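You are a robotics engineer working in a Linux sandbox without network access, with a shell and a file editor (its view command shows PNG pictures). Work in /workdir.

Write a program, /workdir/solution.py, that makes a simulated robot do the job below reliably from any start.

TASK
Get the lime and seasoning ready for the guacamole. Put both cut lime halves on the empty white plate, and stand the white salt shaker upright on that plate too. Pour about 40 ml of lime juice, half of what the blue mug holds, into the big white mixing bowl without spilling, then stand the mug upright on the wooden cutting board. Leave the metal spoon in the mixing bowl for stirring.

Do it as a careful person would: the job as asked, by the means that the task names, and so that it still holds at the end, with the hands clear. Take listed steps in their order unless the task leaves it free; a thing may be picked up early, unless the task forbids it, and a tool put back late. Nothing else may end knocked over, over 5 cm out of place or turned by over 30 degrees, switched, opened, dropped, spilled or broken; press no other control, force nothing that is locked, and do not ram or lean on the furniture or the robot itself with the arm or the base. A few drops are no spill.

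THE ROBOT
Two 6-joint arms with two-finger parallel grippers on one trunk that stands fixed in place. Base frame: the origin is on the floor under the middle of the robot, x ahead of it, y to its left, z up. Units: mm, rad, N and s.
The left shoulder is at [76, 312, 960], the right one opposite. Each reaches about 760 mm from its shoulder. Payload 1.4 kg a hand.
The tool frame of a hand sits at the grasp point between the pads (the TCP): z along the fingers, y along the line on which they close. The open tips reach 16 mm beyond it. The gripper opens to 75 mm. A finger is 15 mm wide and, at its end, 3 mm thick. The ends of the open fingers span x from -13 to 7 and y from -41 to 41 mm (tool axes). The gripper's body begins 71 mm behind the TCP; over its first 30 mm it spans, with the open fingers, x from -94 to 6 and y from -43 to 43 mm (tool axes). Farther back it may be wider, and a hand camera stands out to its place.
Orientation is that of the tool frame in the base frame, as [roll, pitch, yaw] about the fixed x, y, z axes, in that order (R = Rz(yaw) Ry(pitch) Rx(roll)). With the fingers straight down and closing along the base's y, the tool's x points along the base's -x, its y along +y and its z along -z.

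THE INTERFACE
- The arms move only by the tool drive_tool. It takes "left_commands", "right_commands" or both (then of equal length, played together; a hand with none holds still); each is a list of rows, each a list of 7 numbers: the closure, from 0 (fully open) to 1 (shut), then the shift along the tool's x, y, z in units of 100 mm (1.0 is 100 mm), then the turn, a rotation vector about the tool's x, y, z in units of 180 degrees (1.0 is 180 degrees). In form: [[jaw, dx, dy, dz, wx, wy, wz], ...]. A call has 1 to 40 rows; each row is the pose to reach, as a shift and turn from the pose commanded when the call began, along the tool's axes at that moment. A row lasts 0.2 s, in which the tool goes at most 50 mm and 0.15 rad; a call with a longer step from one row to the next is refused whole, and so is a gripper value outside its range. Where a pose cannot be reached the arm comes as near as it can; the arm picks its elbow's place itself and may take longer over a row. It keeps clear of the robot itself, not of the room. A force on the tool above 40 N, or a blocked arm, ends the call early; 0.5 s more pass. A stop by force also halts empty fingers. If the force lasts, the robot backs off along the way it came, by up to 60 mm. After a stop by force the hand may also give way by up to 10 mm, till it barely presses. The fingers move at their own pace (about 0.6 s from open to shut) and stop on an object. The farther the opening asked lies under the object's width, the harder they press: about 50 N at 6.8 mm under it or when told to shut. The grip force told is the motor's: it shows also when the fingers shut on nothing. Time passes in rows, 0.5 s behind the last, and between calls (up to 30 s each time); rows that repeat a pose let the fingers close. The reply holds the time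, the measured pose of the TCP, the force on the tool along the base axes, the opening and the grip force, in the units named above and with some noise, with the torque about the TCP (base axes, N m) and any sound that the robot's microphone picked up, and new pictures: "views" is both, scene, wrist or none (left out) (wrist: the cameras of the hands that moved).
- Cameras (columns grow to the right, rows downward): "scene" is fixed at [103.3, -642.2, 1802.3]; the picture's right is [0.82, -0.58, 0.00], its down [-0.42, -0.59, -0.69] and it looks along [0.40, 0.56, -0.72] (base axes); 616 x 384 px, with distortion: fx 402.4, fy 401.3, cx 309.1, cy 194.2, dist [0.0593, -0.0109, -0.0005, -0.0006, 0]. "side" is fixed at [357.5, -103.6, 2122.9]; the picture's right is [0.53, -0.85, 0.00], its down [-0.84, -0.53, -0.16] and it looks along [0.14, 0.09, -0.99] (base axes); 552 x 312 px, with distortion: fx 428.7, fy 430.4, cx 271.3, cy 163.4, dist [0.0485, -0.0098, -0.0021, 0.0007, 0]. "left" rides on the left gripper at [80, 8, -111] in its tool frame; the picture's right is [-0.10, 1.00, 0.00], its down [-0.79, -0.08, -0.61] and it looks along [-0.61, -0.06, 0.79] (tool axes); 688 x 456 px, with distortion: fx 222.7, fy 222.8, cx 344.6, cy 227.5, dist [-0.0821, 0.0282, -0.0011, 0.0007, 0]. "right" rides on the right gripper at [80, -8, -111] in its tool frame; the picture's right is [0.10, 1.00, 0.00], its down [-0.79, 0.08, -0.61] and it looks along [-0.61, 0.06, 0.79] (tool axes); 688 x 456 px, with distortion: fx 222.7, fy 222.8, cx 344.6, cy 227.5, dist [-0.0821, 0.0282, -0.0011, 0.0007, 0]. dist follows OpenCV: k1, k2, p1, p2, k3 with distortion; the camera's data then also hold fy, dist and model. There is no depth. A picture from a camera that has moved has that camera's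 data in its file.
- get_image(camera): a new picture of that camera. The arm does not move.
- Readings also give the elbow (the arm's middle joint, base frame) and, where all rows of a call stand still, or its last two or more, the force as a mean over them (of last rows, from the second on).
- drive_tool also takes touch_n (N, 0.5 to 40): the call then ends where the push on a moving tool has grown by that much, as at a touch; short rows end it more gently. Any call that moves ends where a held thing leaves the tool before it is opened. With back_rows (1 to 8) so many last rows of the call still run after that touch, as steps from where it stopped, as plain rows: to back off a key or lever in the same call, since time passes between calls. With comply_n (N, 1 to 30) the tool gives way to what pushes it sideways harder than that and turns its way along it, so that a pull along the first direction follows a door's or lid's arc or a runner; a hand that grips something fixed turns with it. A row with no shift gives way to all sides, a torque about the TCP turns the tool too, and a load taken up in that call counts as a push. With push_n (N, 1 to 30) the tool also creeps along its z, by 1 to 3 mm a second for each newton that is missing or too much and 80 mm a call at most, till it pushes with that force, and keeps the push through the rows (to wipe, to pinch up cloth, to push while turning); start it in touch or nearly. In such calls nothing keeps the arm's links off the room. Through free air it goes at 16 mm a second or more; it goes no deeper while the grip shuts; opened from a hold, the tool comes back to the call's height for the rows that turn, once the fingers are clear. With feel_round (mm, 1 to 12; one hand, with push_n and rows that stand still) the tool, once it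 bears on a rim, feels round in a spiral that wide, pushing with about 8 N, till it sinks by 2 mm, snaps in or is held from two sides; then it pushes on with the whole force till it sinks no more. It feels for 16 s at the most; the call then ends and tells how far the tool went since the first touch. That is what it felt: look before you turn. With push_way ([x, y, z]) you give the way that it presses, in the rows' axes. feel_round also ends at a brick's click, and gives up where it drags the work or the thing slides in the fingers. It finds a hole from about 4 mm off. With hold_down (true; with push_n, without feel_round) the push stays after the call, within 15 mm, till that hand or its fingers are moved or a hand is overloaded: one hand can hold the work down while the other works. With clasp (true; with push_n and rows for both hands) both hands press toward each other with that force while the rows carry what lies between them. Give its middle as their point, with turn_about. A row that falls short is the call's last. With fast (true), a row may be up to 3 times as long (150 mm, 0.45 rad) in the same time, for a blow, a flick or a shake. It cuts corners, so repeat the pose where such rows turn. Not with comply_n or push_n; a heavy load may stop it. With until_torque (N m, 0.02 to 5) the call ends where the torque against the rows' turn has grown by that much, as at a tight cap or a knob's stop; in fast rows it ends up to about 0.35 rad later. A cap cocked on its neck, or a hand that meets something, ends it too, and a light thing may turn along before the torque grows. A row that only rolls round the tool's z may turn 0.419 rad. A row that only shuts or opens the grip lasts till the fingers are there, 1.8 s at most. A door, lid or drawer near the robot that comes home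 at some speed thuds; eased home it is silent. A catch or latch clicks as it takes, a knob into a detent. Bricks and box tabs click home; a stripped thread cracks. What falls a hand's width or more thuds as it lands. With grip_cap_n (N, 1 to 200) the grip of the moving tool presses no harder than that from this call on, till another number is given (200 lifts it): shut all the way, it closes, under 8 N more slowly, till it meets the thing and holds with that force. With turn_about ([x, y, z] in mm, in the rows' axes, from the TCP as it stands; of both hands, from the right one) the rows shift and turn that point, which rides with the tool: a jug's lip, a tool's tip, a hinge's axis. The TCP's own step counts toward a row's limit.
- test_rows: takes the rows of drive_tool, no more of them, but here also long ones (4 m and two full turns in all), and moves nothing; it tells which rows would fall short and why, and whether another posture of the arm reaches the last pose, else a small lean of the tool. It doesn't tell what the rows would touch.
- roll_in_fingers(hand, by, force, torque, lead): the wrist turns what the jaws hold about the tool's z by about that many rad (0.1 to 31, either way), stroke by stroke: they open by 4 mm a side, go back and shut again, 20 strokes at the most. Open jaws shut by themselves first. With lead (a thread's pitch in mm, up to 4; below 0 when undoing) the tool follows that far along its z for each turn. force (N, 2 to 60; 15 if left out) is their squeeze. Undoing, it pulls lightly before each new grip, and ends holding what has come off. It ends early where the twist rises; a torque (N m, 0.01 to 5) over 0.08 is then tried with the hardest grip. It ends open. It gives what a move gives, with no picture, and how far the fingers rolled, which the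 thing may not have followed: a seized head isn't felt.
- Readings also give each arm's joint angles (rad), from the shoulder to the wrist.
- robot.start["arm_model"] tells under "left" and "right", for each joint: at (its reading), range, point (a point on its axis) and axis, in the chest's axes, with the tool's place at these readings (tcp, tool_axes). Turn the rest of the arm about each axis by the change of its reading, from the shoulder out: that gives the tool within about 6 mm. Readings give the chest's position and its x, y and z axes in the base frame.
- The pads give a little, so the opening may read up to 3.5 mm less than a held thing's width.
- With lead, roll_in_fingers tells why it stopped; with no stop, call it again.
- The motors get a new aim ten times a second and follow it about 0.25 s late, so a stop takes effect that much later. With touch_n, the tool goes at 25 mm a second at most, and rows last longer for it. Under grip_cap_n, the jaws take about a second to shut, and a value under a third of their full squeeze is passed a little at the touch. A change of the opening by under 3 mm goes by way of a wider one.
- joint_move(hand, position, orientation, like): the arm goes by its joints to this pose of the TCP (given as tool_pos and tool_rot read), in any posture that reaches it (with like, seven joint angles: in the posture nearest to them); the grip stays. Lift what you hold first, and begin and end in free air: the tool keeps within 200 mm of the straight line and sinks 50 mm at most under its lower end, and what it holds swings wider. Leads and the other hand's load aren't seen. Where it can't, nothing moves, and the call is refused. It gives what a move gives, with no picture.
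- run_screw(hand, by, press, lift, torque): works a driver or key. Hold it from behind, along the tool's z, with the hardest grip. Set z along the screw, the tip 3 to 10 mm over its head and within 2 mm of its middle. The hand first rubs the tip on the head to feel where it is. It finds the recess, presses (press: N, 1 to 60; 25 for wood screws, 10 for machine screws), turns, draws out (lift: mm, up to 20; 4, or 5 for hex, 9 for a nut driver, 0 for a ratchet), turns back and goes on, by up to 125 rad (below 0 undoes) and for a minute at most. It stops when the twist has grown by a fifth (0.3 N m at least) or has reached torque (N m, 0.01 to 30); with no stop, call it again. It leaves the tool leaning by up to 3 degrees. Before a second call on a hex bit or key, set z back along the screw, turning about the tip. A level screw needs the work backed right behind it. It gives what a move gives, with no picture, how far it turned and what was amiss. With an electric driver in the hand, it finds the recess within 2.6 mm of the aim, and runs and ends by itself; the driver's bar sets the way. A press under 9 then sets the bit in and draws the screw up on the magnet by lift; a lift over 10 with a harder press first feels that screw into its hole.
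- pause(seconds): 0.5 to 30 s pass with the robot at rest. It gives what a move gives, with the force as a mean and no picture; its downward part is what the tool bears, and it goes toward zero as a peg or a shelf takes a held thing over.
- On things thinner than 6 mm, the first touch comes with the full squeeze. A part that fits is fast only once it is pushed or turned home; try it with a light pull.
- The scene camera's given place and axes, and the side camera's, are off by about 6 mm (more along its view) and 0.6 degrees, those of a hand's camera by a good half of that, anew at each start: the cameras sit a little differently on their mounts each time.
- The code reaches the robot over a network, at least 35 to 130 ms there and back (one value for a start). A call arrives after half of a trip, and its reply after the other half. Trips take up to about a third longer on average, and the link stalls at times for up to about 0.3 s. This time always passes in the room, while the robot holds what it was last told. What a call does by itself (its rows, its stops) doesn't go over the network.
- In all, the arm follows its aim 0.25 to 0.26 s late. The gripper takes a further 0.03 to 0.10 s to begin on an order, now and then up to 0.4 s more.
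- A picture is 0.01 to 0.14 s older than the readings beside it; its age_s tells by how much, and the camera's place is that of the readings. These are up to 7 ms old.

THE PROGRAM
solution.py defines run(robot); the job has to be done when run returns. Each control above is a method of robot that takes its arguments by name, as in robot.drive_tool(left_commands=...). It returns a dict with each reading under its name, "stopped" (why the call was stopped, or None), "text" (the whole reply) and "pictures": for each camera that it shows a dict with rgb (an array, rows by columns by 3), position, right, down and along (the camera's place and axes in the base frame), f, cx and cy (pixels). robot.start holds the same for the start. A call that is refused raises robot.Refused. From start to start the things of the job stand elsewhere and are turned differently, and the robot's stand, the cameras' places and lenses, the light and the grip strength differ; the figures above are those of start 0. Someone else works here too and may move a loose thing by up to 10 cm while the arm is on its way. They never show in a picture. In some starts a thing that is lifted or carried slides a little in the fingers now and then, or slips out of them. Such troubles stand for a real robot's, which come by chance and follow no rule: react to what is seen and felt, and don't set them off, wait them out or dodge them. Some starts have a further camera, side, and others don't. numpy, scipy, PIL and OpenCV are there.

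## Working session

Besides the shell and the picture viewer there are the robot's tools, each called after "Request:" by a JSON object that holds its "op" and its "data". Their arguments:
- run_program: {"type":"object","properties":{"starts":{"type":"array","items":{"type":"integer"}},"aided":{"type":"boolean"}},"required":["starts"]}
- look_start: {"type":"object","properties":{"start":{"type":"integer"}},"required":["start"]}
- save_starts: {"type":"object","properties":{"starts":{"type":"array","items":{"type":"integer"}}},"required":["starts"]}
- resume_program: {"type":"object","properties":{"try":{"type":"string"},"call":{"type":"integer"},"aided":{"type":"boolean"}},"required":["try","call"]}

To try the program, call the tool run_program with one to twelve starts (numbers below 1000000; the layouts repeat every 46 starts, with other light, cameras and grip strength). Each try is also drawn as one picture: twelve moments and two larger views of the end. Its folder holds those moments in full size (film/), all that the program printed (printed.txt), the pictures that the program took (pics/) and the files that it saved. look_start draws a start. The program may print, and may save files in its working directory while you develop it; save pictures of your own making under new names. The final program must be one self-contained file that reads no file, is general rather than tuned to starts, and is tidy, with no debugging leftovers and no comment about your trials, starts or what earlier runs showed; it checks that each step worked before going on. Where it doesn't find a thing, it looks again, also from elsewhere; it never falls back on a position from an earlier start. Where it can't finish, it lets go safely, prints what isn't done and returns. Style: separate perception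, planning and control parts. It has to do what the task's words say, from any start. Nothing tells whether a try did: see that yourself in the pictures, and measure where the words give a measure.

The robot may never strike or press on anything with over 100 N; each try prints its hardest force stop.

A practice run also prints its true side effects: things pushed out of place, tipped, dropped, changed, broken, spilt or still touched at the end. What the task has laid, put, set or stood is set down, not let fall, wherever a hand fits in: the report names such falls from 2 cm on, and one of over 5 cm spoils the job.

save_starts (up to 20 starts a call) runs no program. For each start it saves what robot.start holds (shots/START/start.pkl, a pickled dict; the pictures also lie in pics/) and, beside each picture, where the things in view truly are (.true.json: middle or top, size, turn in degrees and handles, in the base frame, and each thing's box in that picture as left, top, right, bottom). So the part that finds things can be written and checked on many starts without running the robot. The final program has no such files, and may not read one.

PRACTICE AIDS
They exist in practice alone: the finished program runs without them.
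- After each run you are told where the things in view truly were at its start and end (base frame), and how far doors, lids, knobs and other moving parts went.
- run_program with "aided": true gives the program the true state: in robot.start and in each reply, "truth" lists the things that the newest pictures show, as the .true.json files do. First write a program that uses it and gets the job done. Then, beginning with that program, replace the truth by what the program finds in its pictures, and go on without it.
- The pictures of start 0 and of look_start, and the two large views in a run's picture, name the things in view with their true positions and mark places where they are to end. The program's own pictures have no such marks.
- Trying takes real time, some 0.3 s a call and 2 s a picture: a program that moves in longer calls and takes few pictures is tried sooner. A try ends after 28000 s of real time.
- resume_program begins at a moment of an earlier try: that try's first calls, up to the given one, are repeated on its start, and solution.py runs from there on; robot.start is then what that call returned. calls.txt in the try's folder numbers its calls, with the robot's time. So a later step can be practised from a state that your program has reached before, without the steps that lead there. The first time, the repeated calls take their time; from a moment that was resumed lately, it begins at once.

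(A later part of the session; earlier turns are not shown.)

```bash
cd /workdir; cat src/b_perception.py
```

```text
# ======================================================================================
# PERCEPTION: outlines of the shapes are matched to colour edges; one Kalman filter holds
# the things' poses together with the errors of the arms and of the cameras
# ======================================================================================

# Weights of log red, green and blue, and the values that count as "not" and "quite" that colour.
COLOURS = {"wood": ((1, -1, 0), 0.1, 0.45), "white": ((-1, 0, 1), -0.75, -0.15), "blue": ((-1, 0, 1), -0.7, 0.3),
           "green": ((-2, 3, -1), 0.1, 0.8), "metal": ((-1, 1, 0), -0.5, -0.05), "dark": ((-2, -0.5, 1.5), -7, -3)}
UNPAINTED = len(COLOURS)
ARM_SPREAD = np.r_[np.array([0.5, 0.8, 0.8, 4, 2, 1.5]) * DEG, 10, 6, 6, np.array([0.4, 0.6, 0.3]) * DEG]
PLAY_SPREAD = np.r_[1.2, 1.2, 1.2, np.full(3, 0.3 * DEG)]
MOUNT_SPREAD = np.r_[2.3, 2.3, 4.5, np.full(3, 0.3 * DEG)]
FIXED_SPREAD = np.r_[6, 6, 12, np.full(3, 0.6 * DEG)]
SLIP_SPREAD = np.r_[2.5, 1.5, 2.5, np.array([2, 5, 2]) * DEG]
COMPASS = np.arange(-180, 180, 4) * DEG
TRUSTED_FIT = 0.35  # the share of an outline's points that have to lie on edges
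SURE = 0.04  # the least sureness at which pictures confirm a thing
# The evidence needed to call a thing found; 1 is a whole, clear outline in one picture.
FOUND = {"board": 0.2, "bowl": 0.3, "plate": 0.2, "mug": 0.3, "salt": 0.35, "lime": 0.4, "spoon": 0.3}


def sample(image, pixels):
    """The image's values at pixels [rows, columns, 2]."""
    pixels = np.float32(pixels)
    parts = [cv2.remap(image, pixels[i:i + 30000], None, cv2.INTER_LINEAR, borderMode=cv2.BORDER_REPLICATE)
             for i in range(0, len(pixels), 30000)]
    return np.concatenate(parts)


def grid(middle, half, step):
    xs, ys = (np.arange(m - h, m + h + 1, step) for m, h in zip(middle, half))
    return np.stack(np.meshgrid(xs, ys, [0.0]), -1).reshape(-1, 3)


def camera_pose(picture):
    left, _, right = np.linalg.svd(np.c_[picture["right"], picture["down"], picture["along"]])
    pose = shift(picture["position"])
    pose[:3, :3] = left @ right
    return pose


class View:
    """One picture: its lens, its colour maps, and what is known to stand in front of what."""

    def __init__(self, name, picture):
        self.name = name
        self.given = camera_pose(picture)
        self.pose = self.given
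        self.focal = np.array([picture["f"], picture.get("fy", picture["f"])])
        self.centre = np.array([picture["cx"], picture["cy"]])
        self.distortion = np.array(picture.get("dist", np.zeros(5)), float)
        self.rgb = cv2.GaussianBlur(np.float32(picture["rgb"]), (0, 0), 0.7)
        self.size = np.array(self.rgb.shape[1::-1])
        logs = np.log(self.rgb + 6)
        self.maps = {colour: np.clip((logs @ np.float32(weights) - low) / (high - low), 0, 1)
                     for colour, (weights, low, high) in COLOURS.items()}
        self.depth = self.paint = None

    @property
    def eye(self):
        return self.pose[:3, 3]

    def project(self, points):
        """Pixels of points; those beside or behind the camera fall outside the picture."""
        local = (points - self.eye) @ self.pose[:3, :3]
        ahead = np.maximum(local[..., 2], np.hypot(local[..., 0], local[..., 1]) / 2.4 + 1e-9)
        x, y = local[..., 0] / ahead, local[..., 1] / ahead
        k1, k2, p1, p2, k3 = self.distortion
        r = x * x + y * y
        gain = 1 + r * (k1 + r * (k2 + r * k3))
        bent = [x * gain + 2 * p1 * x * y + p2 * (r + 2 * x * x), y * gain + p1 * (r + 2 * y * y) + 2 * p2 * x * y]
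        return np.stack(bent, -1) * self.focal + self.centre

    def rays(self, pixels):
        """The directions in which the camera sees these pixels."""
        lens = np.array([[self.focal[0], 0, self.centre[0]], [0, self.focal[1], self.centre[1]], [0, 0, 1]])
        flat = cv2.undistortPoints(np.float64(pixels)[:, None], lens, self.distortion)[:, 0]
        return np.c_[flat, np.ones(len(flat))] @ self.pose[:3, :3].T

    def trace(self, points, normals):
        """Pixels of points, and the pixels that they move for each mm along their normals."""
        pixels = self.project(points)
        return pixels, (self.project(points + 0.1 * normals) - pixels) * 10

    def outline(self, solid, pose, gap):
        """The outline of a solid at a pose, in the base frame, with points gap pixels apart."""
        points, normals = solid.outline(carry(inverse(pose), [self.eye])[0], gap / self.focal[0])
        return carry(pose, points), normals @ pose[:3, :3].T

    def cover(self, solids, spheres):
        """Draw (solid, pose, colour) and the arms' spheres into a depth picture."""
        drawn = [(np.linalg.norm(carry(pose, [solid.middle]) - self.eye) * (colour != "dark") + 1e4 * flat,
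                  self.project(self.outline(solid, pose, 5)[0]), list(COLOURS).index(colour))
                 for solid, pose, colour, flat in solids]
        for centre, radius in ((sphere[:3], sphere[3]) for sphere in spheres):
            distance = np.linalg.norm(centre - self.eye)
            across = unit(np.cross(centre - self.eye, [0.3, 0.5, 0.8]))
            rim = ring(radius + 6, 0, 0, 10)[:, :2] @ [across, np.cross(unit(centre - self.eye), across)]
            if (centre - self.eye) @ self.pose[:3, 2] > 0:
                drawn.append((distance, self.project(centre + rim), list(COLOURS).index("dark")))
        self.depth = np.full(self.rgb.shape[:2], 1e5, np.float32)
        self.paint = np.full(self.rgb.shape[:2], UNPAINTED, np.uint8)
        for distance, polygon, paint in sorted(drawn, key=lambda item: -item[0]):
            if len(polygon) > 2:
                polygon = [np.rint(polygon).astype(np.int32)]
                cv2.fillPoly(self.depth, polygon, float(distance))
                cv2.fillPoly(self.paint, polygon, paint)
        self.depth = cv2.erode(self.depth, np.ones((5, 5), np.uint8))

    def cells(self, pixels):
        index = np.clip(np.rint(pixels), 0, self.size - 1).astype(int)
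        return index[..., 1], index[..., 0]

    def shows(self, pixels, distance):
        """Whether these pixels are in the picture with nothing known nearer than the distance."""
        inside = np.all((pixels > 4) & (pixels < self.size - 5), -1)
        return inside & (self.depth[self.cells(pixels)] > distance - 1)

    def shows_edge(self, pixels, steps, distance, colour):
        """As shows, and with another colour behind the edge."""
        behind = self.paint[self.cells(pixels + 3 * unit(steps))]
        other = behind == UNPAINTED if colour == "metal" else behind != list(COLOURS).index(colour)
        return self.shows(pixels, distance) & other

    def contrast(self, colour, pixels, steps, inward, outward):
        """How much more of the colour lies so many mm inside these edge points than outside."""
        scale = np.maximum(np.linalg.norm(steps, axis=-1, keepdims=True), 1e-6)
        inner = sample(self.maps[colour], pixels - steps * np.maximum(inward, 1.0 / scale))
        outer = sample(self.maps[colour], pixels + steps * np.maximum(outward, 2.0 / scale))
        return np.clip(inner - outer, -0.2, 0.4)

    def find_edges(self, colour, pixels, ways, windows):
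        """Pixels along each way to the edge where the colour ends, and the size of that step."""
        far = int(np.ceil(windows.max()))
        offsets = np.arange(-far, far + 1.0)
        line = sample(self.maps[colour], pixels[:, None] + np.arange(-far - 3, far + 4.0)[:, None] * ways[:, None])
        steps = cv2.filter2D(line, -1, np.float32([[1, 1, 1, 0, -1, -1, -1]]) / 3)[:, 3:-3]
        merit = np.minimum(steps, 0.5 + 0.1 * steps) * np.exp(-0.5 * (offsets / windows[:, None]) ** 2)
        best = np.where(np.abs(offsets) <= windows[:, None], merit, -1).argmax(1)
        fine = np.arange(-2.5, 2.6, 0.5)
        line = sample(self.rgb, pixels[:, None] + (offsets[best, None] + fine)[..., None] * ways[:, None])
        slope = np.linalg.norm(line[:, 2:] - line[:, :-2], axis=2)
        slope = np.maximum(slope - 0.7 * slope.max(1, keepdims=True), 0) + 1e-9
        return offsets[best] + slope @ fine[1:-1] / slope.sum(1), steps[np.arange(len(best)), best]


@dataclass
class Marks:
    """Outline points of one thing in one picture."""
    name: str
    colour: str
    points: np.ndarray
    normals: np.ndarray
    share: float  # the part of the whole outline that they are
    motion: np.ndarray  # how each moves, relative to the camera, with the filter's state


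def motion_of(points, pose, slope):
    """How points of a body move with the state, given how its pose does."""
    return slope[None, :3] + np.cross(slope[3:].T[None], (points - pose[:3, 3])[:, None]).swapaxes(1, 2)


class World:
    """What is known about the things, the arms and the cameras."""

    def __init__(self):
        self.slots, self.mean, self.cov = {}, np.zeros(0), np.zeros((0, 0))
        self.anchors, self.holders = {}, {}
        self.read, self.opening, self.mounts = {}, {}, {}
        self.scene_eye = None
        self.leaning_spoon = []  # its spheres, once it has been let go in the bowl
        self.handle_votes = np.zeros(len(COMPASS))
        self.random = np.random.default_rng(0)
        for hand in HANDS:
            self.reset(hand + " arm", ARM_SPREAD)
            self.reset(hand + " play", PLAY_SPREAD)
            self.reset(hand, MOUNT_SPREAD)
        for camera in ("scene", "side"):
            self.reset(camera, FIXED_SPREAD)

    # ---- the state

    def reset(self, name, spread):
        if name not in self.slots:
            self.slots[name] = np.arange(len(spread)) + len(self.mean)
            self.mean, self.cov = np.pad(self.mean, (0, len(spread))), np.pad(self.cov, (0, len(spread)))
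        slot = self.slots[name]
        self.mean[slot] = self.cov[slot] = self.cov[:, slot] = 0
        self.loosen(name, spread)

    def loosen(self, name, spread):
        slot = self.slots[name]
        self.cov[slot, slot] += np.square(spread)

    def note_arm(self, hand, pose, opening):
        """New readings; the play of the joints is forgotten with the way gone."""
        if hand in self.read:
            moved = twist_between(self.read[hand], pose)
            kept = np.exp(-(np.linalg.norm(moved[:3]) + 200 * np.linalg.norm(moved[3:])) / 300)
            slot = self.slots[hand + " play"]
            self.mean[slot] *= kept
            self.cov[slot] *= kept
            self.cov[:, slot] *= kept
            self.loosen(hand + " play", PLAY_SPREAD * np.sqrt(1 - kept**2))
        self.read[hand], self.opening[hand] = pose, opening

    def put(self, name, pose, spread):
        """The thing rests about here."""
        turn = 0.0 if shape_of(name).round else min(spread, 8.0) * DEG
        self.anchors[name], self.holders[name] = shift(pose[:3, 3]) @ spin(2, bearing(pose[:3, 0])), None
        self.reset(name, [spread, spread, 0.3, 0, 0, turn])
        if name == "mug":
            self.handle_votes = 0.1 * np.cos(COMPASS - bearing(pose[:3, 0]))

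    def put_in_hand(self, name, hand, pose_in_hand):
        self.anchors[name], self.holders[name] = pose_in_hand, hand
        self.reset(name, SLIP_SPREAD)

    def unsettle(self, name):
        """Allow for a thing having been nudged, or having slid in the fingers."""
        turn = 0.0 if shape_of(name).round or name == "board" else 2 * DEG
        self.loosen(name, SLIP_SPREAD if self.holders[name] else [3, 3, 0, 0, 0, turn])

    def forget(self, name):
        self.anchors.pop(name, None)
        self.holders.pop(name, None)

    def load_of(self, hand):
        return next((name for name, holder in self.holders.items() if holder == hand), None)

    # ---- poses that follow from the state

    def arm(self, hand, state=None):
        state = self.mean if state is None else state
        return Arm(hand, state[self.slots[hand + " arm"]], state[self.slots[hand + " play"]])

    def tool(self, hand, state=None):
        return self.arm(hand, state).true_pose(self.read[hand])

    def angles(self, hand):
        return self.arm(hand).true_angles(self.read[hand])

    def spheres(self, hand):
        return np.vstack(arm_spheres(hand, self.arm(hand).frames(self.angles(hand)), self.opening[hand]))

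    def in_hand(self, name, state=None):
        return nudged(self.anchors[name], (self.mean if state is None else state)[self.slots[name]])

    def pose(self, name, state=None):
        hand = self.holders[name]
        return self.tool(hand, state) @ self.in_hand(name, state) if hand else self.in_hand(name, state)

    def place(self, name):
        return self.pose(name)[:3, 3]

    def camera(self, view, state=None):
        error = nudged(np.eye(4), (self.mean if state is None else state)[self.slots[view.name]])
        if view.name in HANDS:
            return self.tool(view.name, state) @ self.mounts[view.name] @ error
        return view.given @ error

    def slope(self, pose_of, slots, hand):
        """The twist of a pose for each unit of the state."""
        slope, here = np.zeros((6, len(self.mean))), pose_of(self.mean)
        slots = slots + ([hand + " arm", hand + " play"] if hand in HANDS else [])
        for i in np.concatenate([self.slots[name] for name in slots]):
            state = self.mean.copy()
            state[i] += 1e-4
            slope[:, i] = twist_between(here, pose_of(state)) / 1e-4
        return slope

    def on_board(self, places, inset=0.0):
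        local = carry(inverse(self.pose("board")), np.reshape(places, (-1, 3)))
        return np.all(np.abs(local[:, :2]) < BOARD_HALF - inset, 1).reshape(np.shape(places)[:-1])

    def grounded(self, places, thing):
        """These places at the height of whatever would carry the thing there."""
        places = np.array(places, float)
        places[..., 2] = np.where(self.on_board(places), BOARD_TOP, COUNTER_TOP)
        for name in ("plate", "bowl"):
            if name in self.anchors and name != thing:
                inside = np.linalg.norm((places - self.place(name))[..., :2], axis=-1) < 90
                places[..., 2] = np.where(inside, self.place(name)[2] + PLATE_FLOOR, places[..., 2])
        return places

    # ---- pictures

    def prepare(self, view, without=None):
        """Set the picture's camera pose and what hides what in it, without one thing or solid."""
        view.pose = self.camera(view)
        solids = [(solid, self.pose(name), shape_of(name).colour, name == "plate")
                  for name in self.anchors if name not in ("board", without)
                  for solid in shape_of(name).solids if solid is not without]
        spheres = []
        for hand in HANDS:
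            tool = self.tool(hand)
            solids += [(solid, tool, "dark", False) for solid in PALM_SOLIDS if hand == view.name]
            solids += [(solid, tool @ shift([0, side * self.opening[hand] / 2, 0]), "dark", False)
                       for side, solid in FINGER_SOLIDS.items() if hand == view.name]
< truncated lines 302-325 >
            if len(parts) >= 5:
                points, normals = np.hsplit(parts[::1 + len(parts) // 100], 2)
                motion = motion_of(points, pose, slopes[name]) - motion_of(points, view.pose, slopes["camera"])
                marks.append(Marks(name, shape.colour, points, normals, len(parts) / count, motion))
        return marks

    def finger_marks(self, view, slopes):
        tool, points, normals = self.tool(view.name), [], []
        for side, (k, (start, end)) in itertools.product((-1, 1), enumerate(FINGER_EDGES)):
            line = carry(tool, (beads(start, end, 3.0)[1:, :3] + [0, self.opening[view.name] / 2, 0]) * [1, side, 1])
            normal = unit(np.cross(line - view.eye, line[-1] - line[0]))
            points.append(line)
            normals.append(normal * np.sign(normal @ tool[:3, 1] * side * (1 if k < 2 else -1))[:, None])
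        points, normals = np.vstack(points), np.vstack(normals)
        motion = motion_of(points, tool, slopes["tool"]) - motion_of(points, view.pose, slopes["camera"])
        return [Marks("fingers", "dark", points, normals, 1.0, motion)]

    def rough_fit(self, view, marks):
        """Try many states that the filter deems possible; go to the one that fits best."""
        values, vectors = np.linalg.eigh(self.cov)
        root = vectors * np.sqrt(np.maximum(values, 0))
        thinned = [(m, slice(None, None, 1 + len(m.points) // 30)) for m in marks]
        traces = [view.trace(m.points[k], m.normals[k]) for m, k in thinned]
        doubt = np.vstack([np.einsum("ni,nij->nj", m.normals[k], m.motion[k]) @ root
                           * np.linalg.norm(steps, axis=1)[:, None] for (m, k), (_, steps) in zip(thinned, traces)])
        _, sizes, ways = np.linalg.svd(doubt / np.sqrt(len(doubt)), full_matrices=False)
        if sizes[0] < 2.0:
            return
        ways, best = ways[:6] @ root.T, np.zeros(len(sizes[:6]))
        for width, count in ((1.2, 2500), (0.4, 800), (0.15, 400)):
            blur = np.clip(width * sizes[0] / 4, 2.0, 7.0)
            scatter = np.minimum(1.2, width * sizes[0] / np.maximum(sizes[:6], 1e-6))
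            tries = best + np.r_[[0 * best], self.random.normal(size=(count, len(best))) * scatter]
            merit = -0.15 * np.sum(tries**2, 1)
            for (m, k), (_, steps) in zip(thinned, traces):
                pixels = view.project(m.points[k] + np.einsum("nij,sj->sni", m.motion[k] @ ways.T, tries))
                merit += view.contrast(m.colour, pixels, unit(steps), blur, blur).sum(1)
            best = tries[merit.argmax()]
        self.mean = self.mean + best @ ways

    def fine_fit(self, view, marks_of, slopes, prior):
        """Pull the outlines onto the edges; tell for each thing how much shows and how well it fits."""
        fits, cov = {}, self.cov
        for turn, (pixel_window, window) in enumerate(((9, 6), (7, 4), (5, 3), (3, 2), (3, 2))):
            if turn % 2 == 0:
                self.prepare(view)
            view.pose = self.camera(view)
            rows, misses, scales, widths, weights = [], [], [], [], []
            for m in marks_of(view, slopes):
                pixels, steps = view.trace(m.points, m.normals)
                scale = np.linalg.norm(steps, axis=1)
                width = np.clip(window * scale, pixel_window, 2.5 * pixel_window)
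                miss, step = view.find_edges(m.colour, pixels, unit(steps), width)
                clear = step > 0.1
                fits[m.name] = (m.share, np.mean(clear & (np.abs(miss) < np.maximum(1.5, 1.8 * scale))))
                trusted = turn < 3 or fits[m.name][1] > TRUSTED_FIT
                rows.append(np.einsum("ni,nij->nj", m.normals, m.motion) * scale[:, None])
                misses.append(miss)
                widths.append(width / 3)
                weights.append(trusted * clear * min(1, 30 / len(miss)) / (1.2**2 + (0.8 * scale) ** 2))
            if not rows:
                break
            rows, misses, widths, weights = (np.concatenate(a) for a in (rows, misses, widths, weights))
            start = self.mean
            for _ in range(4):
                weight = weights / (1 + ((misses - rows @ (self.mean - start)) / widths) ** 2) ** 2
                cov = np.linalg.solve(np.eye(len(prior)) + self.cov @ (rows.T * weight) @ rows, self.cov)
                self.mean = prior + cov @ (rows.T * weight) @ (misses + rows @ (start - prior))
        self.cov = (cov + cov.T) / 2
        self.prepare(view)
        return fits

    def absorb(self, view):
        """Update all that is known by a picture that was taken with the arms where they are."""
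        slopes = {name: self.slope(lambda state: self.pose(name, state), [name], self.holders[name])
                  for name in self.anchors}
        slopes["camera"] = self.slope(lambda state: self.camera(view, state), [view.name], view.name)
        prior = self.mean
        self.prepare(view)
        marks = self.thing_marks(view, slopes)
        if marks:
            self.rough_fit(view, marks)
        fits = self.fine_fit(view, self.thing_marks, slopes, prior)
        if "mug" in fits and fits["mug"][1] > 0.4 and not self.holders["mug"]:
            self.vote_on_handle(view)
        return fits

    def absorb_all(self, views):
        """Absorb pictures; tell for each thing how surely they show it (above 0) or its absence."""
        sureness = dict.fromkeys(self.anchors, 0.0)
        for view in views:
            for name, (share, fit) in self.absorb(view).items():
                sureness[name] += share * (fit - 0.4)
        return sureness

    def vote_on_handle(self, view):
        """Turn the mug to where the pictures so far show its handle, or could be hiding it."""
        self.prepare(view, without=MUG_EAR)
        poses = shift(self.place("mug")) @ spin(2, COMPASS)
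        self.handle_votes = 0.9 * self.handle_votes + self.evidence("mug", [MUG_EAR], poses, [view], 2.5)
        turns = wrap(COMPASS - bearing(self.pose("mug")[:3, 0]))
        if self.handle_votes.max() > self.handle_votes[np.abs(turns) < 12 * DEG].max() + 0.08:
            self.anchors["mug"] = self.anchors["mug"] @ spin(2, turns[self.handle_votes.argmax()])
            self.loosen("mug", [0, 0, 0, 0, 0, 8 * DEG])
        self.prepare(view)

    def calibrate_mount(self, view):
        """Find how a hand's camera sits on its mount from the outline of the open fingers."""
        slopes = {"tool": self.slope(lambda state: self.tool(view.name, state), [], view.name),
                  "camera": self.slope(lambda state: self.camera(view, state), [view.name], view.name)}
        self.fine_fit(view, self.finger_marks, slopes, self.mean)

    # ---- searching

    def evidence(self, name, solids, poses, views, slack):
        """For each pose, the sum over the views of how well the outline fits, to within slack mm."""
        colour, total = shape_of(name).colour, np.zeros(len(poses))
        for view in views:
            eyes = carry(inverse(poses), [view.eye])[:, 0]
            merit, count = np.zeros(len(poses)), np.full(len(poses), 1e-9)
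            groups = np.unique(np.rint(unit(eyes) * 5) @ [1, 11, 121], return_inverse=True)[1]
            for solid, group in itertools.product(solids, range(groups.max() + 1)):
                members = np.flatnonzero(groups == group)
                eye = eyes[members].mean(0)
                size = np.ptp(solid.corners, axis=0)
                points, normals = solid.outline(eye, np.linalg.norm(size) / np.linalg.norm(eye - solid.middle) / 14)
                if len(points) < 3:
                    continue
                points = carry(poses[members], points)
                pixels, steps = view.trace(points, normals @ np.swapaxes(poses[members, :3, :3], 1, 2))
                distance = np.linalg.norm(eyes[members] - solid.middle, axis=1)[:, None]
                distance += 2e4 * (name in ("board", "plate"))
                seen = view.shows_edge(pixels, steps, distance, colour) & self.stands_out(view, colour, points)
                seen &= view.shows_edge(pixels, -steps, distance, colour)
                contrast = view.contrast(colour, pixels, steps, min(slack, size[1] / 4), slack + 1)
                merit[members] += np.sum(seen * (contrast - 0.08), 1) / 0.32
                count[members] += len(normals)
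            total += merit / count
        return total

    def search(self, name, places, views, step, turns=(0.0,)):
        """The best pose of the thing with its foot near one of these places, and the evidence for it."""
        shape = shape_of(name)
        for view in views:
            self.prepare(view, without=name)
        poses = (shift(places)[:, None] @ spin(2, np.array(turns))).reshape(-1, 4, 4)
        merit = self.evidence(name, shape.solids[:1], poses, views, step * 0.7)
        best = poses[np.argsort(-merit)[:40]]
        if len(shape.solids) > 1:
            best = (best[:, None] @ spin(2, COMPASS)).reshape(-1, 4, 4)
        merit = self.evidence(name, shape.solids, best, views, step * 0.6)
        return best[merit.argmax()], merit.max()

    def vacant(self, name, places):
        """Those of the places where no other small thing stands."""
        keep = np.ones(len(places), bool)
        for other in self.anchors:
            if other != name and other not in ("board", "plate") and not self.holders[other]:
                apart = np.linalg.norm((places - self.place(other))[:, :2], axis=1)
                keep &= apart > FOOTPRINT[kind_of(other)] + FOOTPRINT[kind_of(name)] - 10
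        return places[keep]

    def look_for(self, name, views, near=None, radius=None):
        """Search a thing near a place, or wherever it may stand; a known one moves only to a better fit."""
        step = {"board": 14.0, "plate": 8.0, "bowl": 7.0}.get(name, 5.0)
        turns = {"board": np.arange(-30, 31, 5), "spoon": np.arange(0, 180, 45)}.get(name, np.zeros(1)) * DEG
        if near is not None:
            places = grid(near, (radius, radius), step)
            places = places[np.linalg.norm((places - near)[:, :2], axis=1) < radius]
        elif name == "board":
            places = grid((620, 100), (250, 600), step)
        else:
            places = grid(self.place("board"), BOARD_HALF + ((40, 380) if name == "plate" else 20), step)
        if name in ("board", "plate"):
            places[:, 2] = COUNTER_TOP
            places = places if name == "board" else places[~self.on_board(places, -40)]
        else:
            places = self.vacant(name, self.grounded(places, name))
        pose, merit = self.search(name, places, views, step, turns)
        needed = FOUND[kind_of(name)]
        if name in self.anchors:
            present = self.evidence(name, shape_of(name).solids, self.pose(name)[None], views, 3.0)[0]
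            needed = max(needed, present + 0.15)
        if merit > needed:
            self.put(name, pose, 25.0 if len(views) == 1 else 10.0)

    def look_between_fingers(self, name, views):
        """Search a load that may have swung and slid in the fingers; it moves only to a good fit."""
        hand, trial = self.holders[name], copy.deepcopy(self)
        for view in views:
            self.prepare(view, without=name)
        slides = grid((0, 0), (36, 36), 4)[:, [0, 2, 1]]
        moves = (shift(slides)[:, None] @ spin(1, np.arange(-64, 65, 4) * DEG)).reshape(-1, 4, 4)
        holds = moves @ self.in_hand(name)
        merit = self.evidence(name, shape_of(name).solids, self.tool(hand) @ holds, views, 3.0)
        merit += moves[:, 0, 0] / 5 - np.linalg.norm(moves[:, :3, 3], axis=1) / 400
        trial.put_in_hand(name, hand, holds[merit.argmax()])
        for _ in range(3):
            trial.unsettle(name)
            sureness = trial.absorb_all(views)[name]
        if sureness > 2.5 * SURE:
            self.put_in_hand(name, hand, trial.in_hand(name))

    def spoon_in_bowl(self, view):
        """How clearly a picture shows a thin, dark line from the bowl's floor up to its rim; 1 is the most."""
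        self.prepare(view, without="bowl")
        rim = self.place("bowl") + BOWL_HEIGHT * UP
        feet = self.place("bowl") + grid((0, 0), (42, 42), 7)[:, None, None] + 14 * UP
        runs = rim + ring(BOWL_RADIUS - 2, 2, 0, 180)[:, None, :3] - feet
        points = (feet + np.linspace(0.2, 1.2, 16)[:, None] * runs).reshape(-1, 16, 3)
        sights = view.eye - points
        pixels, steps = view.trace(points, unit(np.cross(sights, points[:, -1:] - points[:, :1])))
        in_mouth = points + sights * (rim[2] - points[..., 2:]) / np.maximum(sights[..., 2:], 1)
        seen = np.linalg.norm(in_mouth - rim, axis=-1) < BOWL_RADIUS - 15
        seen &= view.shows(pixels, np.linalg.norm(sights, axis=-1))
        aside = unit(steps) * np.maximum(9 * np.linalg.norm(steps, axis=-1, keepdims=True), 3.0)
        matt = cv2.morphologyEx(np.log(view.rgb.mean(2) + 6), cv2.MORPH_OPEN, np.ones((7, 7), np.uint8))
        left, middle, right = (sample(matt, pixels + k * aside) for k in (-1, 0, 1))
        return np.max(np.mean(seen * np.clip((np.minimum(left, right) - middle) / 0.15, -0.5, 1), 1))

    def juice(self, view):
        """The ml in the mug by the level that best fits a picture of its inside, and how well it fits."""
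        view.pose, pose = self.camera(view), self.pose("mug")
        mouth = grid((0, 0), (33, 33), 0.7)
        pixels = view.project(carry(pose, mouth[np.linalg.norm(mouth, axis=1) < 33] + MUG_HEIGHT * UP))
        colours, rays = sample(view.rgb, pixels[:, None])[:, 0], view.rays(pixels)
        yellow = (colours[:, 1] - colours[:, 2]) / (colours[:, 1] + 6)
        cubes = np.vstack([grid((0, 0), (36, 36), 1.0) + height * UP for height in np.arange(0.5, MUG_HEIGHT)])
        heights = np.sort(carry(pose, cubes[within_mug(cubes)])[:, 2])
        amounts, fits = np.arange(2, 130, 1), []
        for height in heights[amounts * 1000]:
            wet = within_mug(carry(inverse(pose), view.eye + rays * (height - view.eye[2]) / rays[:, 2:]))
            fits.append(np.corrcoef(wet, yellow)[0, 1] if 0.03 < wet.mean() < 0.97 else 0.0)
        return np.mean(amounts[np.array(fits) > max(fits) - 0.004]), max(fits)

    def survey(self, views):
        """Find all things that aren't known yet, the big ones first; tell which are still missing."""
        fixed = [view for view in views if view.name not in HANDS]
        for view in fixed:
            for name in ("board", "bowl", "mug"):
                if name not in self.anchors and (name == "board" or "board" in self.anchors):
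                    self.look_for(name, [view])
            self.absorb(view)
        if "board" in self.anchors:
            for view in views[len(fixed):]:
                self.absorb(view)
            for name in THINGS:
                if name not in self.anchors:
                    self.look_for(name, views)
            for view in views:
                self.absorb(view)
        return [name for name in THINGS if name not in self.anchors]
```

```bash
cd /workdir; sed -n 298,328p src/b_perception.py; cat src/d_control.py
```

```text
            tool = self.tool(hand)
            solids += [(solid, tool, "dark", False) for solid in PALM_SOLIDS if hand == view.name]
            solids += [(solid, tool @ shift([0, side * self.opening[hand] / 2, 0]), "dark", False)
                       for side, solid in FINGER_SOLIDS.items() if hand == view.name]
            if hand != view.name:
                spheres += list(self.spheres(hand))
        view.cover(solids, spheres)

    def stands_out(self, view, colour, points):
        """Whether these points have a background against which their colour shows: metal needs the wood."""
        if colour != "metal":
            return True
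        rays = points - view.eye
        return self.on_board(view.eye + rays * (BOARD_TOP - view.eye[2]) / np.minimum(rays[..., 2:], -1e-6), 6)

    def thing_marks(self, view, slopes):
        marks = []
        for name in self.anchors:
            shape, pose = shape_of(name), self.pose(name)
            parts, count = [], 1e-9
            for solid in shape.solids:
                points, normals = view.outline(solid, pose, 8 if name == "board" else 3)
                distance = np.linalg.norm(carry(pose, [solid.middle]) - view.eye)
                distance += {"board": 2e4, "plate": 1e4}.get(name, 0)
                keep = view.shows_edge(*view.trace(points, normals), distance, shape.colour)
                parts.append(np.c_[points, normals][keep & self.stands_out(view, shape.colour, points)])
                count += len(points)
            parts = np.vstack(parts)
            if len(parts) >= 5:
                points, normals = np.hsplit(parts[::1 + len(parts) // 100], 2)
                motion = motion_of(points, pose, slopes[name]) - motion_of(points, view.pose, slopes["camera"])


# ======================================================================================
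# CONTROL: ways become rows for the robot; what the soft joints fall short is made up for
# ======================================================================================

FRICTION = np.array([0.2, 0.45, 0.45, 0.25, 0.28, 0.12]) * DEG
PITCH_JOINTS = np.array([False, True, True, True, False, False])
MOST_BIAS = np.array([1.0, 1.5, 1.5, 2.5, 2.0, 2.0]) * DEG


class Blocked(Trouble):
    """The robot has ended a call because the arm didn't follow its aim."""


class Body:
    """Moves the arms and the fingers, and keeps the world's readings fresh.

    A joint's aim leads its angle by the sag under the load, by the rub of its friction,
    and by a bias: what these two leave unexplained.
    """

    def __init__(self, robot, world):
        self.robot, self.world = robot, world
        self.note(robot.start)
        self.aim = dict(world.read)
        self.rub = {hand: np.zeros(6) for hand in HANDS}
        self.closure = dict.fromkeys(HANDS, 0.0)
        self.weight = dict.fromkeys(HANDS, 0.0)
        self.cameras = [name for name in ("scene", "side") if name in robot.start["pictures"]]
        world.scene_eye = np.array(robot.start["pictures"]["scene"]["position"], float)
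        for hand in HANDS:
            world.mounts[hand] = inverse(world.read[hand]) @ camera_pose(robot.start["pictures"][hand])

    def note(self, reply):
        for hand in HANDS:
            pose = shift(reply[hand + "_tool_pos"])
            pose[:3, :3] = Rotation.from_euler("xyz", reply[hand + "_tool_rot"]).as_matrix()
            self.world.note_arm(hand, pose, reply[hand + "_width"])

    def picture(self, camera):
        view = View(camera, self.robot.get_image(camera=camera)["pictures"][camera])
        if camera in HANDS:
            self.world.note_arm(camera, view.given @ inverse(self.world.mounts[camera]), self.world.opening[camera])
        return view

    def wait(self, seconds):
        self.note(self.robot.pause(seconds=seconds))

    def holds(self, hand):
        """Whether the shut fingers have something of the load's width between them."""
        load = self.world.load_of(hand)
        return bool(load) and self.world.opening[hand] > GRIPS[kind_of(load)].widths[0]

    def guess_aim(self, hand):
        """Work the aim out from the readings, after a call that didn't get to its end."""
        angles = self.world.angles(hand)
        sag = self.weight[hand] * self.give(hand, angles)
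        self.rub[hand] = -np.clip(sag, -FRICTION, FRICTION)
        self.aim[hand] = self.world.arm(hand).read_pose(angles + sag + self.rub[hand])

    def correct_aim(self, hand):
        """An empty hand in free air trails its aim by friction alone; any more is an error in the aim."""
        angles = self.world.angles(hand)
        lead = self.world.arm(hand).true_angles(self.aim[hand]) - angles
        if np.any(np.abs(lead) > FRICTION + DEG):
            self.aim[hand] = self.world.arm(hand).read_pose(angles + self.rub[hand])

    def send(self, hand, poses, **options):
        """Drive through poses, as the robot reads them, one for each row."""
        while len(poses):
            steps = inverse(self.aim[hand]) @ poses[:40]
            turns = Rotation.from_matrix(steps[:, :3, :3]).as_rotvec()
            rows = np.c_[np.full(len(steps), self.closure[hand]), steps[:, :3, 3] / 100, turns / np.pi]
            try:
                reply = self.robot.drive_tool(**{hand + "_commands": rows.tolist()}, **options)
            except self.robot.Refused as refusal:
                raise Trouble(f"the robot refused a move: {refusal}") from refusal
            self.note(reply)
            short = re.search(r"out of reach.*?row (\d+)", reply["text"])
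            if reply["stopped"] or short:
                self.guess_aim(hand)
            else:
                self.aim[hand] = self.aim[hand] @ steps[-1]
            if reply["stopped"]:
                trouble = Blocked if "blocked" in reply["stopped"] else Trouble
                raise trouble(f"the {hand} arm was stopped: {reply['stopped']}")
            poses = poses[int(short[1]) if short else 40:]
            if self.world.load_of(hand) and not self.holds(hand):
                raise Trouble(f"the {self.world.load_of(hand)} slipped out")

    def rows_along(self, hand, poses, pace):
        """Poses along these, so many mm apart, that ease in and out."""
        poses = np.concatenate([[self.aim[hand]], poses])
        twists = np.array([twist_between(a, b) for a, b in zip(poses, poses[1:])])
        sizes = np.maximum(np.linalg.norm(twists[:, :3], axis=1), 300 * np.linalg.norm(twists[:, 3:], axis=1)) + 1e-6
        way = np.r_[0, np.cumsum(sizes)]
        count = int(way[-1] / pace) + 2
        speeds = np.minimum(np.minimum(np.arange(count) + 1, count - np.arange(count)), 2)
        stations = np.cumsum(speeds) / speeds.sum() * way[-1]
        index = np.clip(np.searchsorted(way, stations) - 1, 0, len(twists) - 1)
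        rows = [nudged(poses[i], twists[i] * (station - way[i]) / sizes[i]) for i, station in zip(index, stations)]
        return rows + rows[-1:]

    def give(self, hand, angles):
        """How far the joints give way for each newton that the load weighs."""
        load = self.world.load_of(hand)
        return arm_give(hand, angles, carry(self.world.in_hand(load), [shape_of(load).centre])[0] if load else PAD)

    def bias(self, hand):
        angles = self.world.angles(hand)
        lead = self.world.arm(hand).true_angles(self.aim[hand]) - angles
        return lead - self.weight[hand] * self.give(hand, angles) - self.rub[hand]

    def weigh(self, hand):
        """Correct the weight of a freely hanging load by how far the wrist sags."""
        give, weight = self.give(hand, self.world.angles(hand))[3], self.weight[hand]
        change = self.bias(hand)[3] * give / (give**2 + 0.01**2)
        self.weight[hand] = np.clip(weight + change, 0.75 * weight, 1.3 * weight)

    def follow(self, hand, path, pace, keep_bias=False):
        """Drive along a way of true joint angles.

        Under a heavy load the aim comes back at the end, so that friction bears a part of the weight:
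        the robot takes too wide a gap between aim and pose for a blocked arm.
        """
        bias = np.clip(self.bias(hand), -MOST_BIAS, MOST_BIAS) * keep_bias
        sags, rubs = self.weight[hand] * self.give(hand, path), [self.rub[hand]]
        for step, sag in zip(np.diff(path, axis=0), sags):
            limit = FRICTION + 0.1 * np.abs(sag)
            rubs.append(np.clip(rubs[-1] + 5 * step, -limit, limit))
        aims = self.world.arm(hand).read_pose(path + sags + rubs + bias)
        rows, self.rub[hand] = self.rows_along(hand, aims[1:], pace), rubs[-1]
        if self.weight[hand] > HEAVY:
            self.rub[hand] = np.where(PITCH_JOINTS & (sags[-1] < -FRICTION), 0.6 * limit, rubs[-1])
            rows += [rows[-1], self.world.arm(hand).read_pose(path[-1] + sags[-1] + self.rub[hand] + bias)]
        self.send(hand, np.array(rows))

    def slide(self, hand, goal, pace, keep_bias=False):
        """Go straight to a tool pose."""
        self.follow(hand, straight_way(self.world.arm(hand), self.world.tool(hand), goal), pace, keep_bias)

    def settle(self, hand, goal, tolerance, tries=3):
        """Go on toward a tool pose till the readings are within so many mm of it.

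        A short step with a heavy load may end as blocked; the hand then sinks, and is brought back once.
        """
        for _ in range(tries):
            miss = twist_between(self.world.tool(hand), goal)
            if np.linalg.norm(miss[:3]) + 40 * np.linalg.norm(miss[3:]) < tolerance + 0.4:
                break
            try:
                self.slide(hand, goal, 8, keep_bias=True)
            except Blocked:
                if self.weight[hand] < HEAVY:
                    raise
                self.slide(hand, goal, 8)
                break

    def unload(self, hand):
        """Let what the load stands on take its weight."""
        self.weight[hand] = 0.0
        self.follow(hand, np.array([self.world.angles(hand)] * 2), 8)

    def open(self, hand, opening):
        self.closure[hand] = 1 - opening / FULL_OPENING
        self.send(hand, np.array([self.aim[hand]] * 2))

    def squeeze(self, hand, force):
        """Shut the fingers with this force; tell their opening."""
        self.closure[hand] = 1.0
        self.send(hand, np.array([self.aim[hand]] * 3), grip_cap_n=force)
        return self.world.opening[hand]
```

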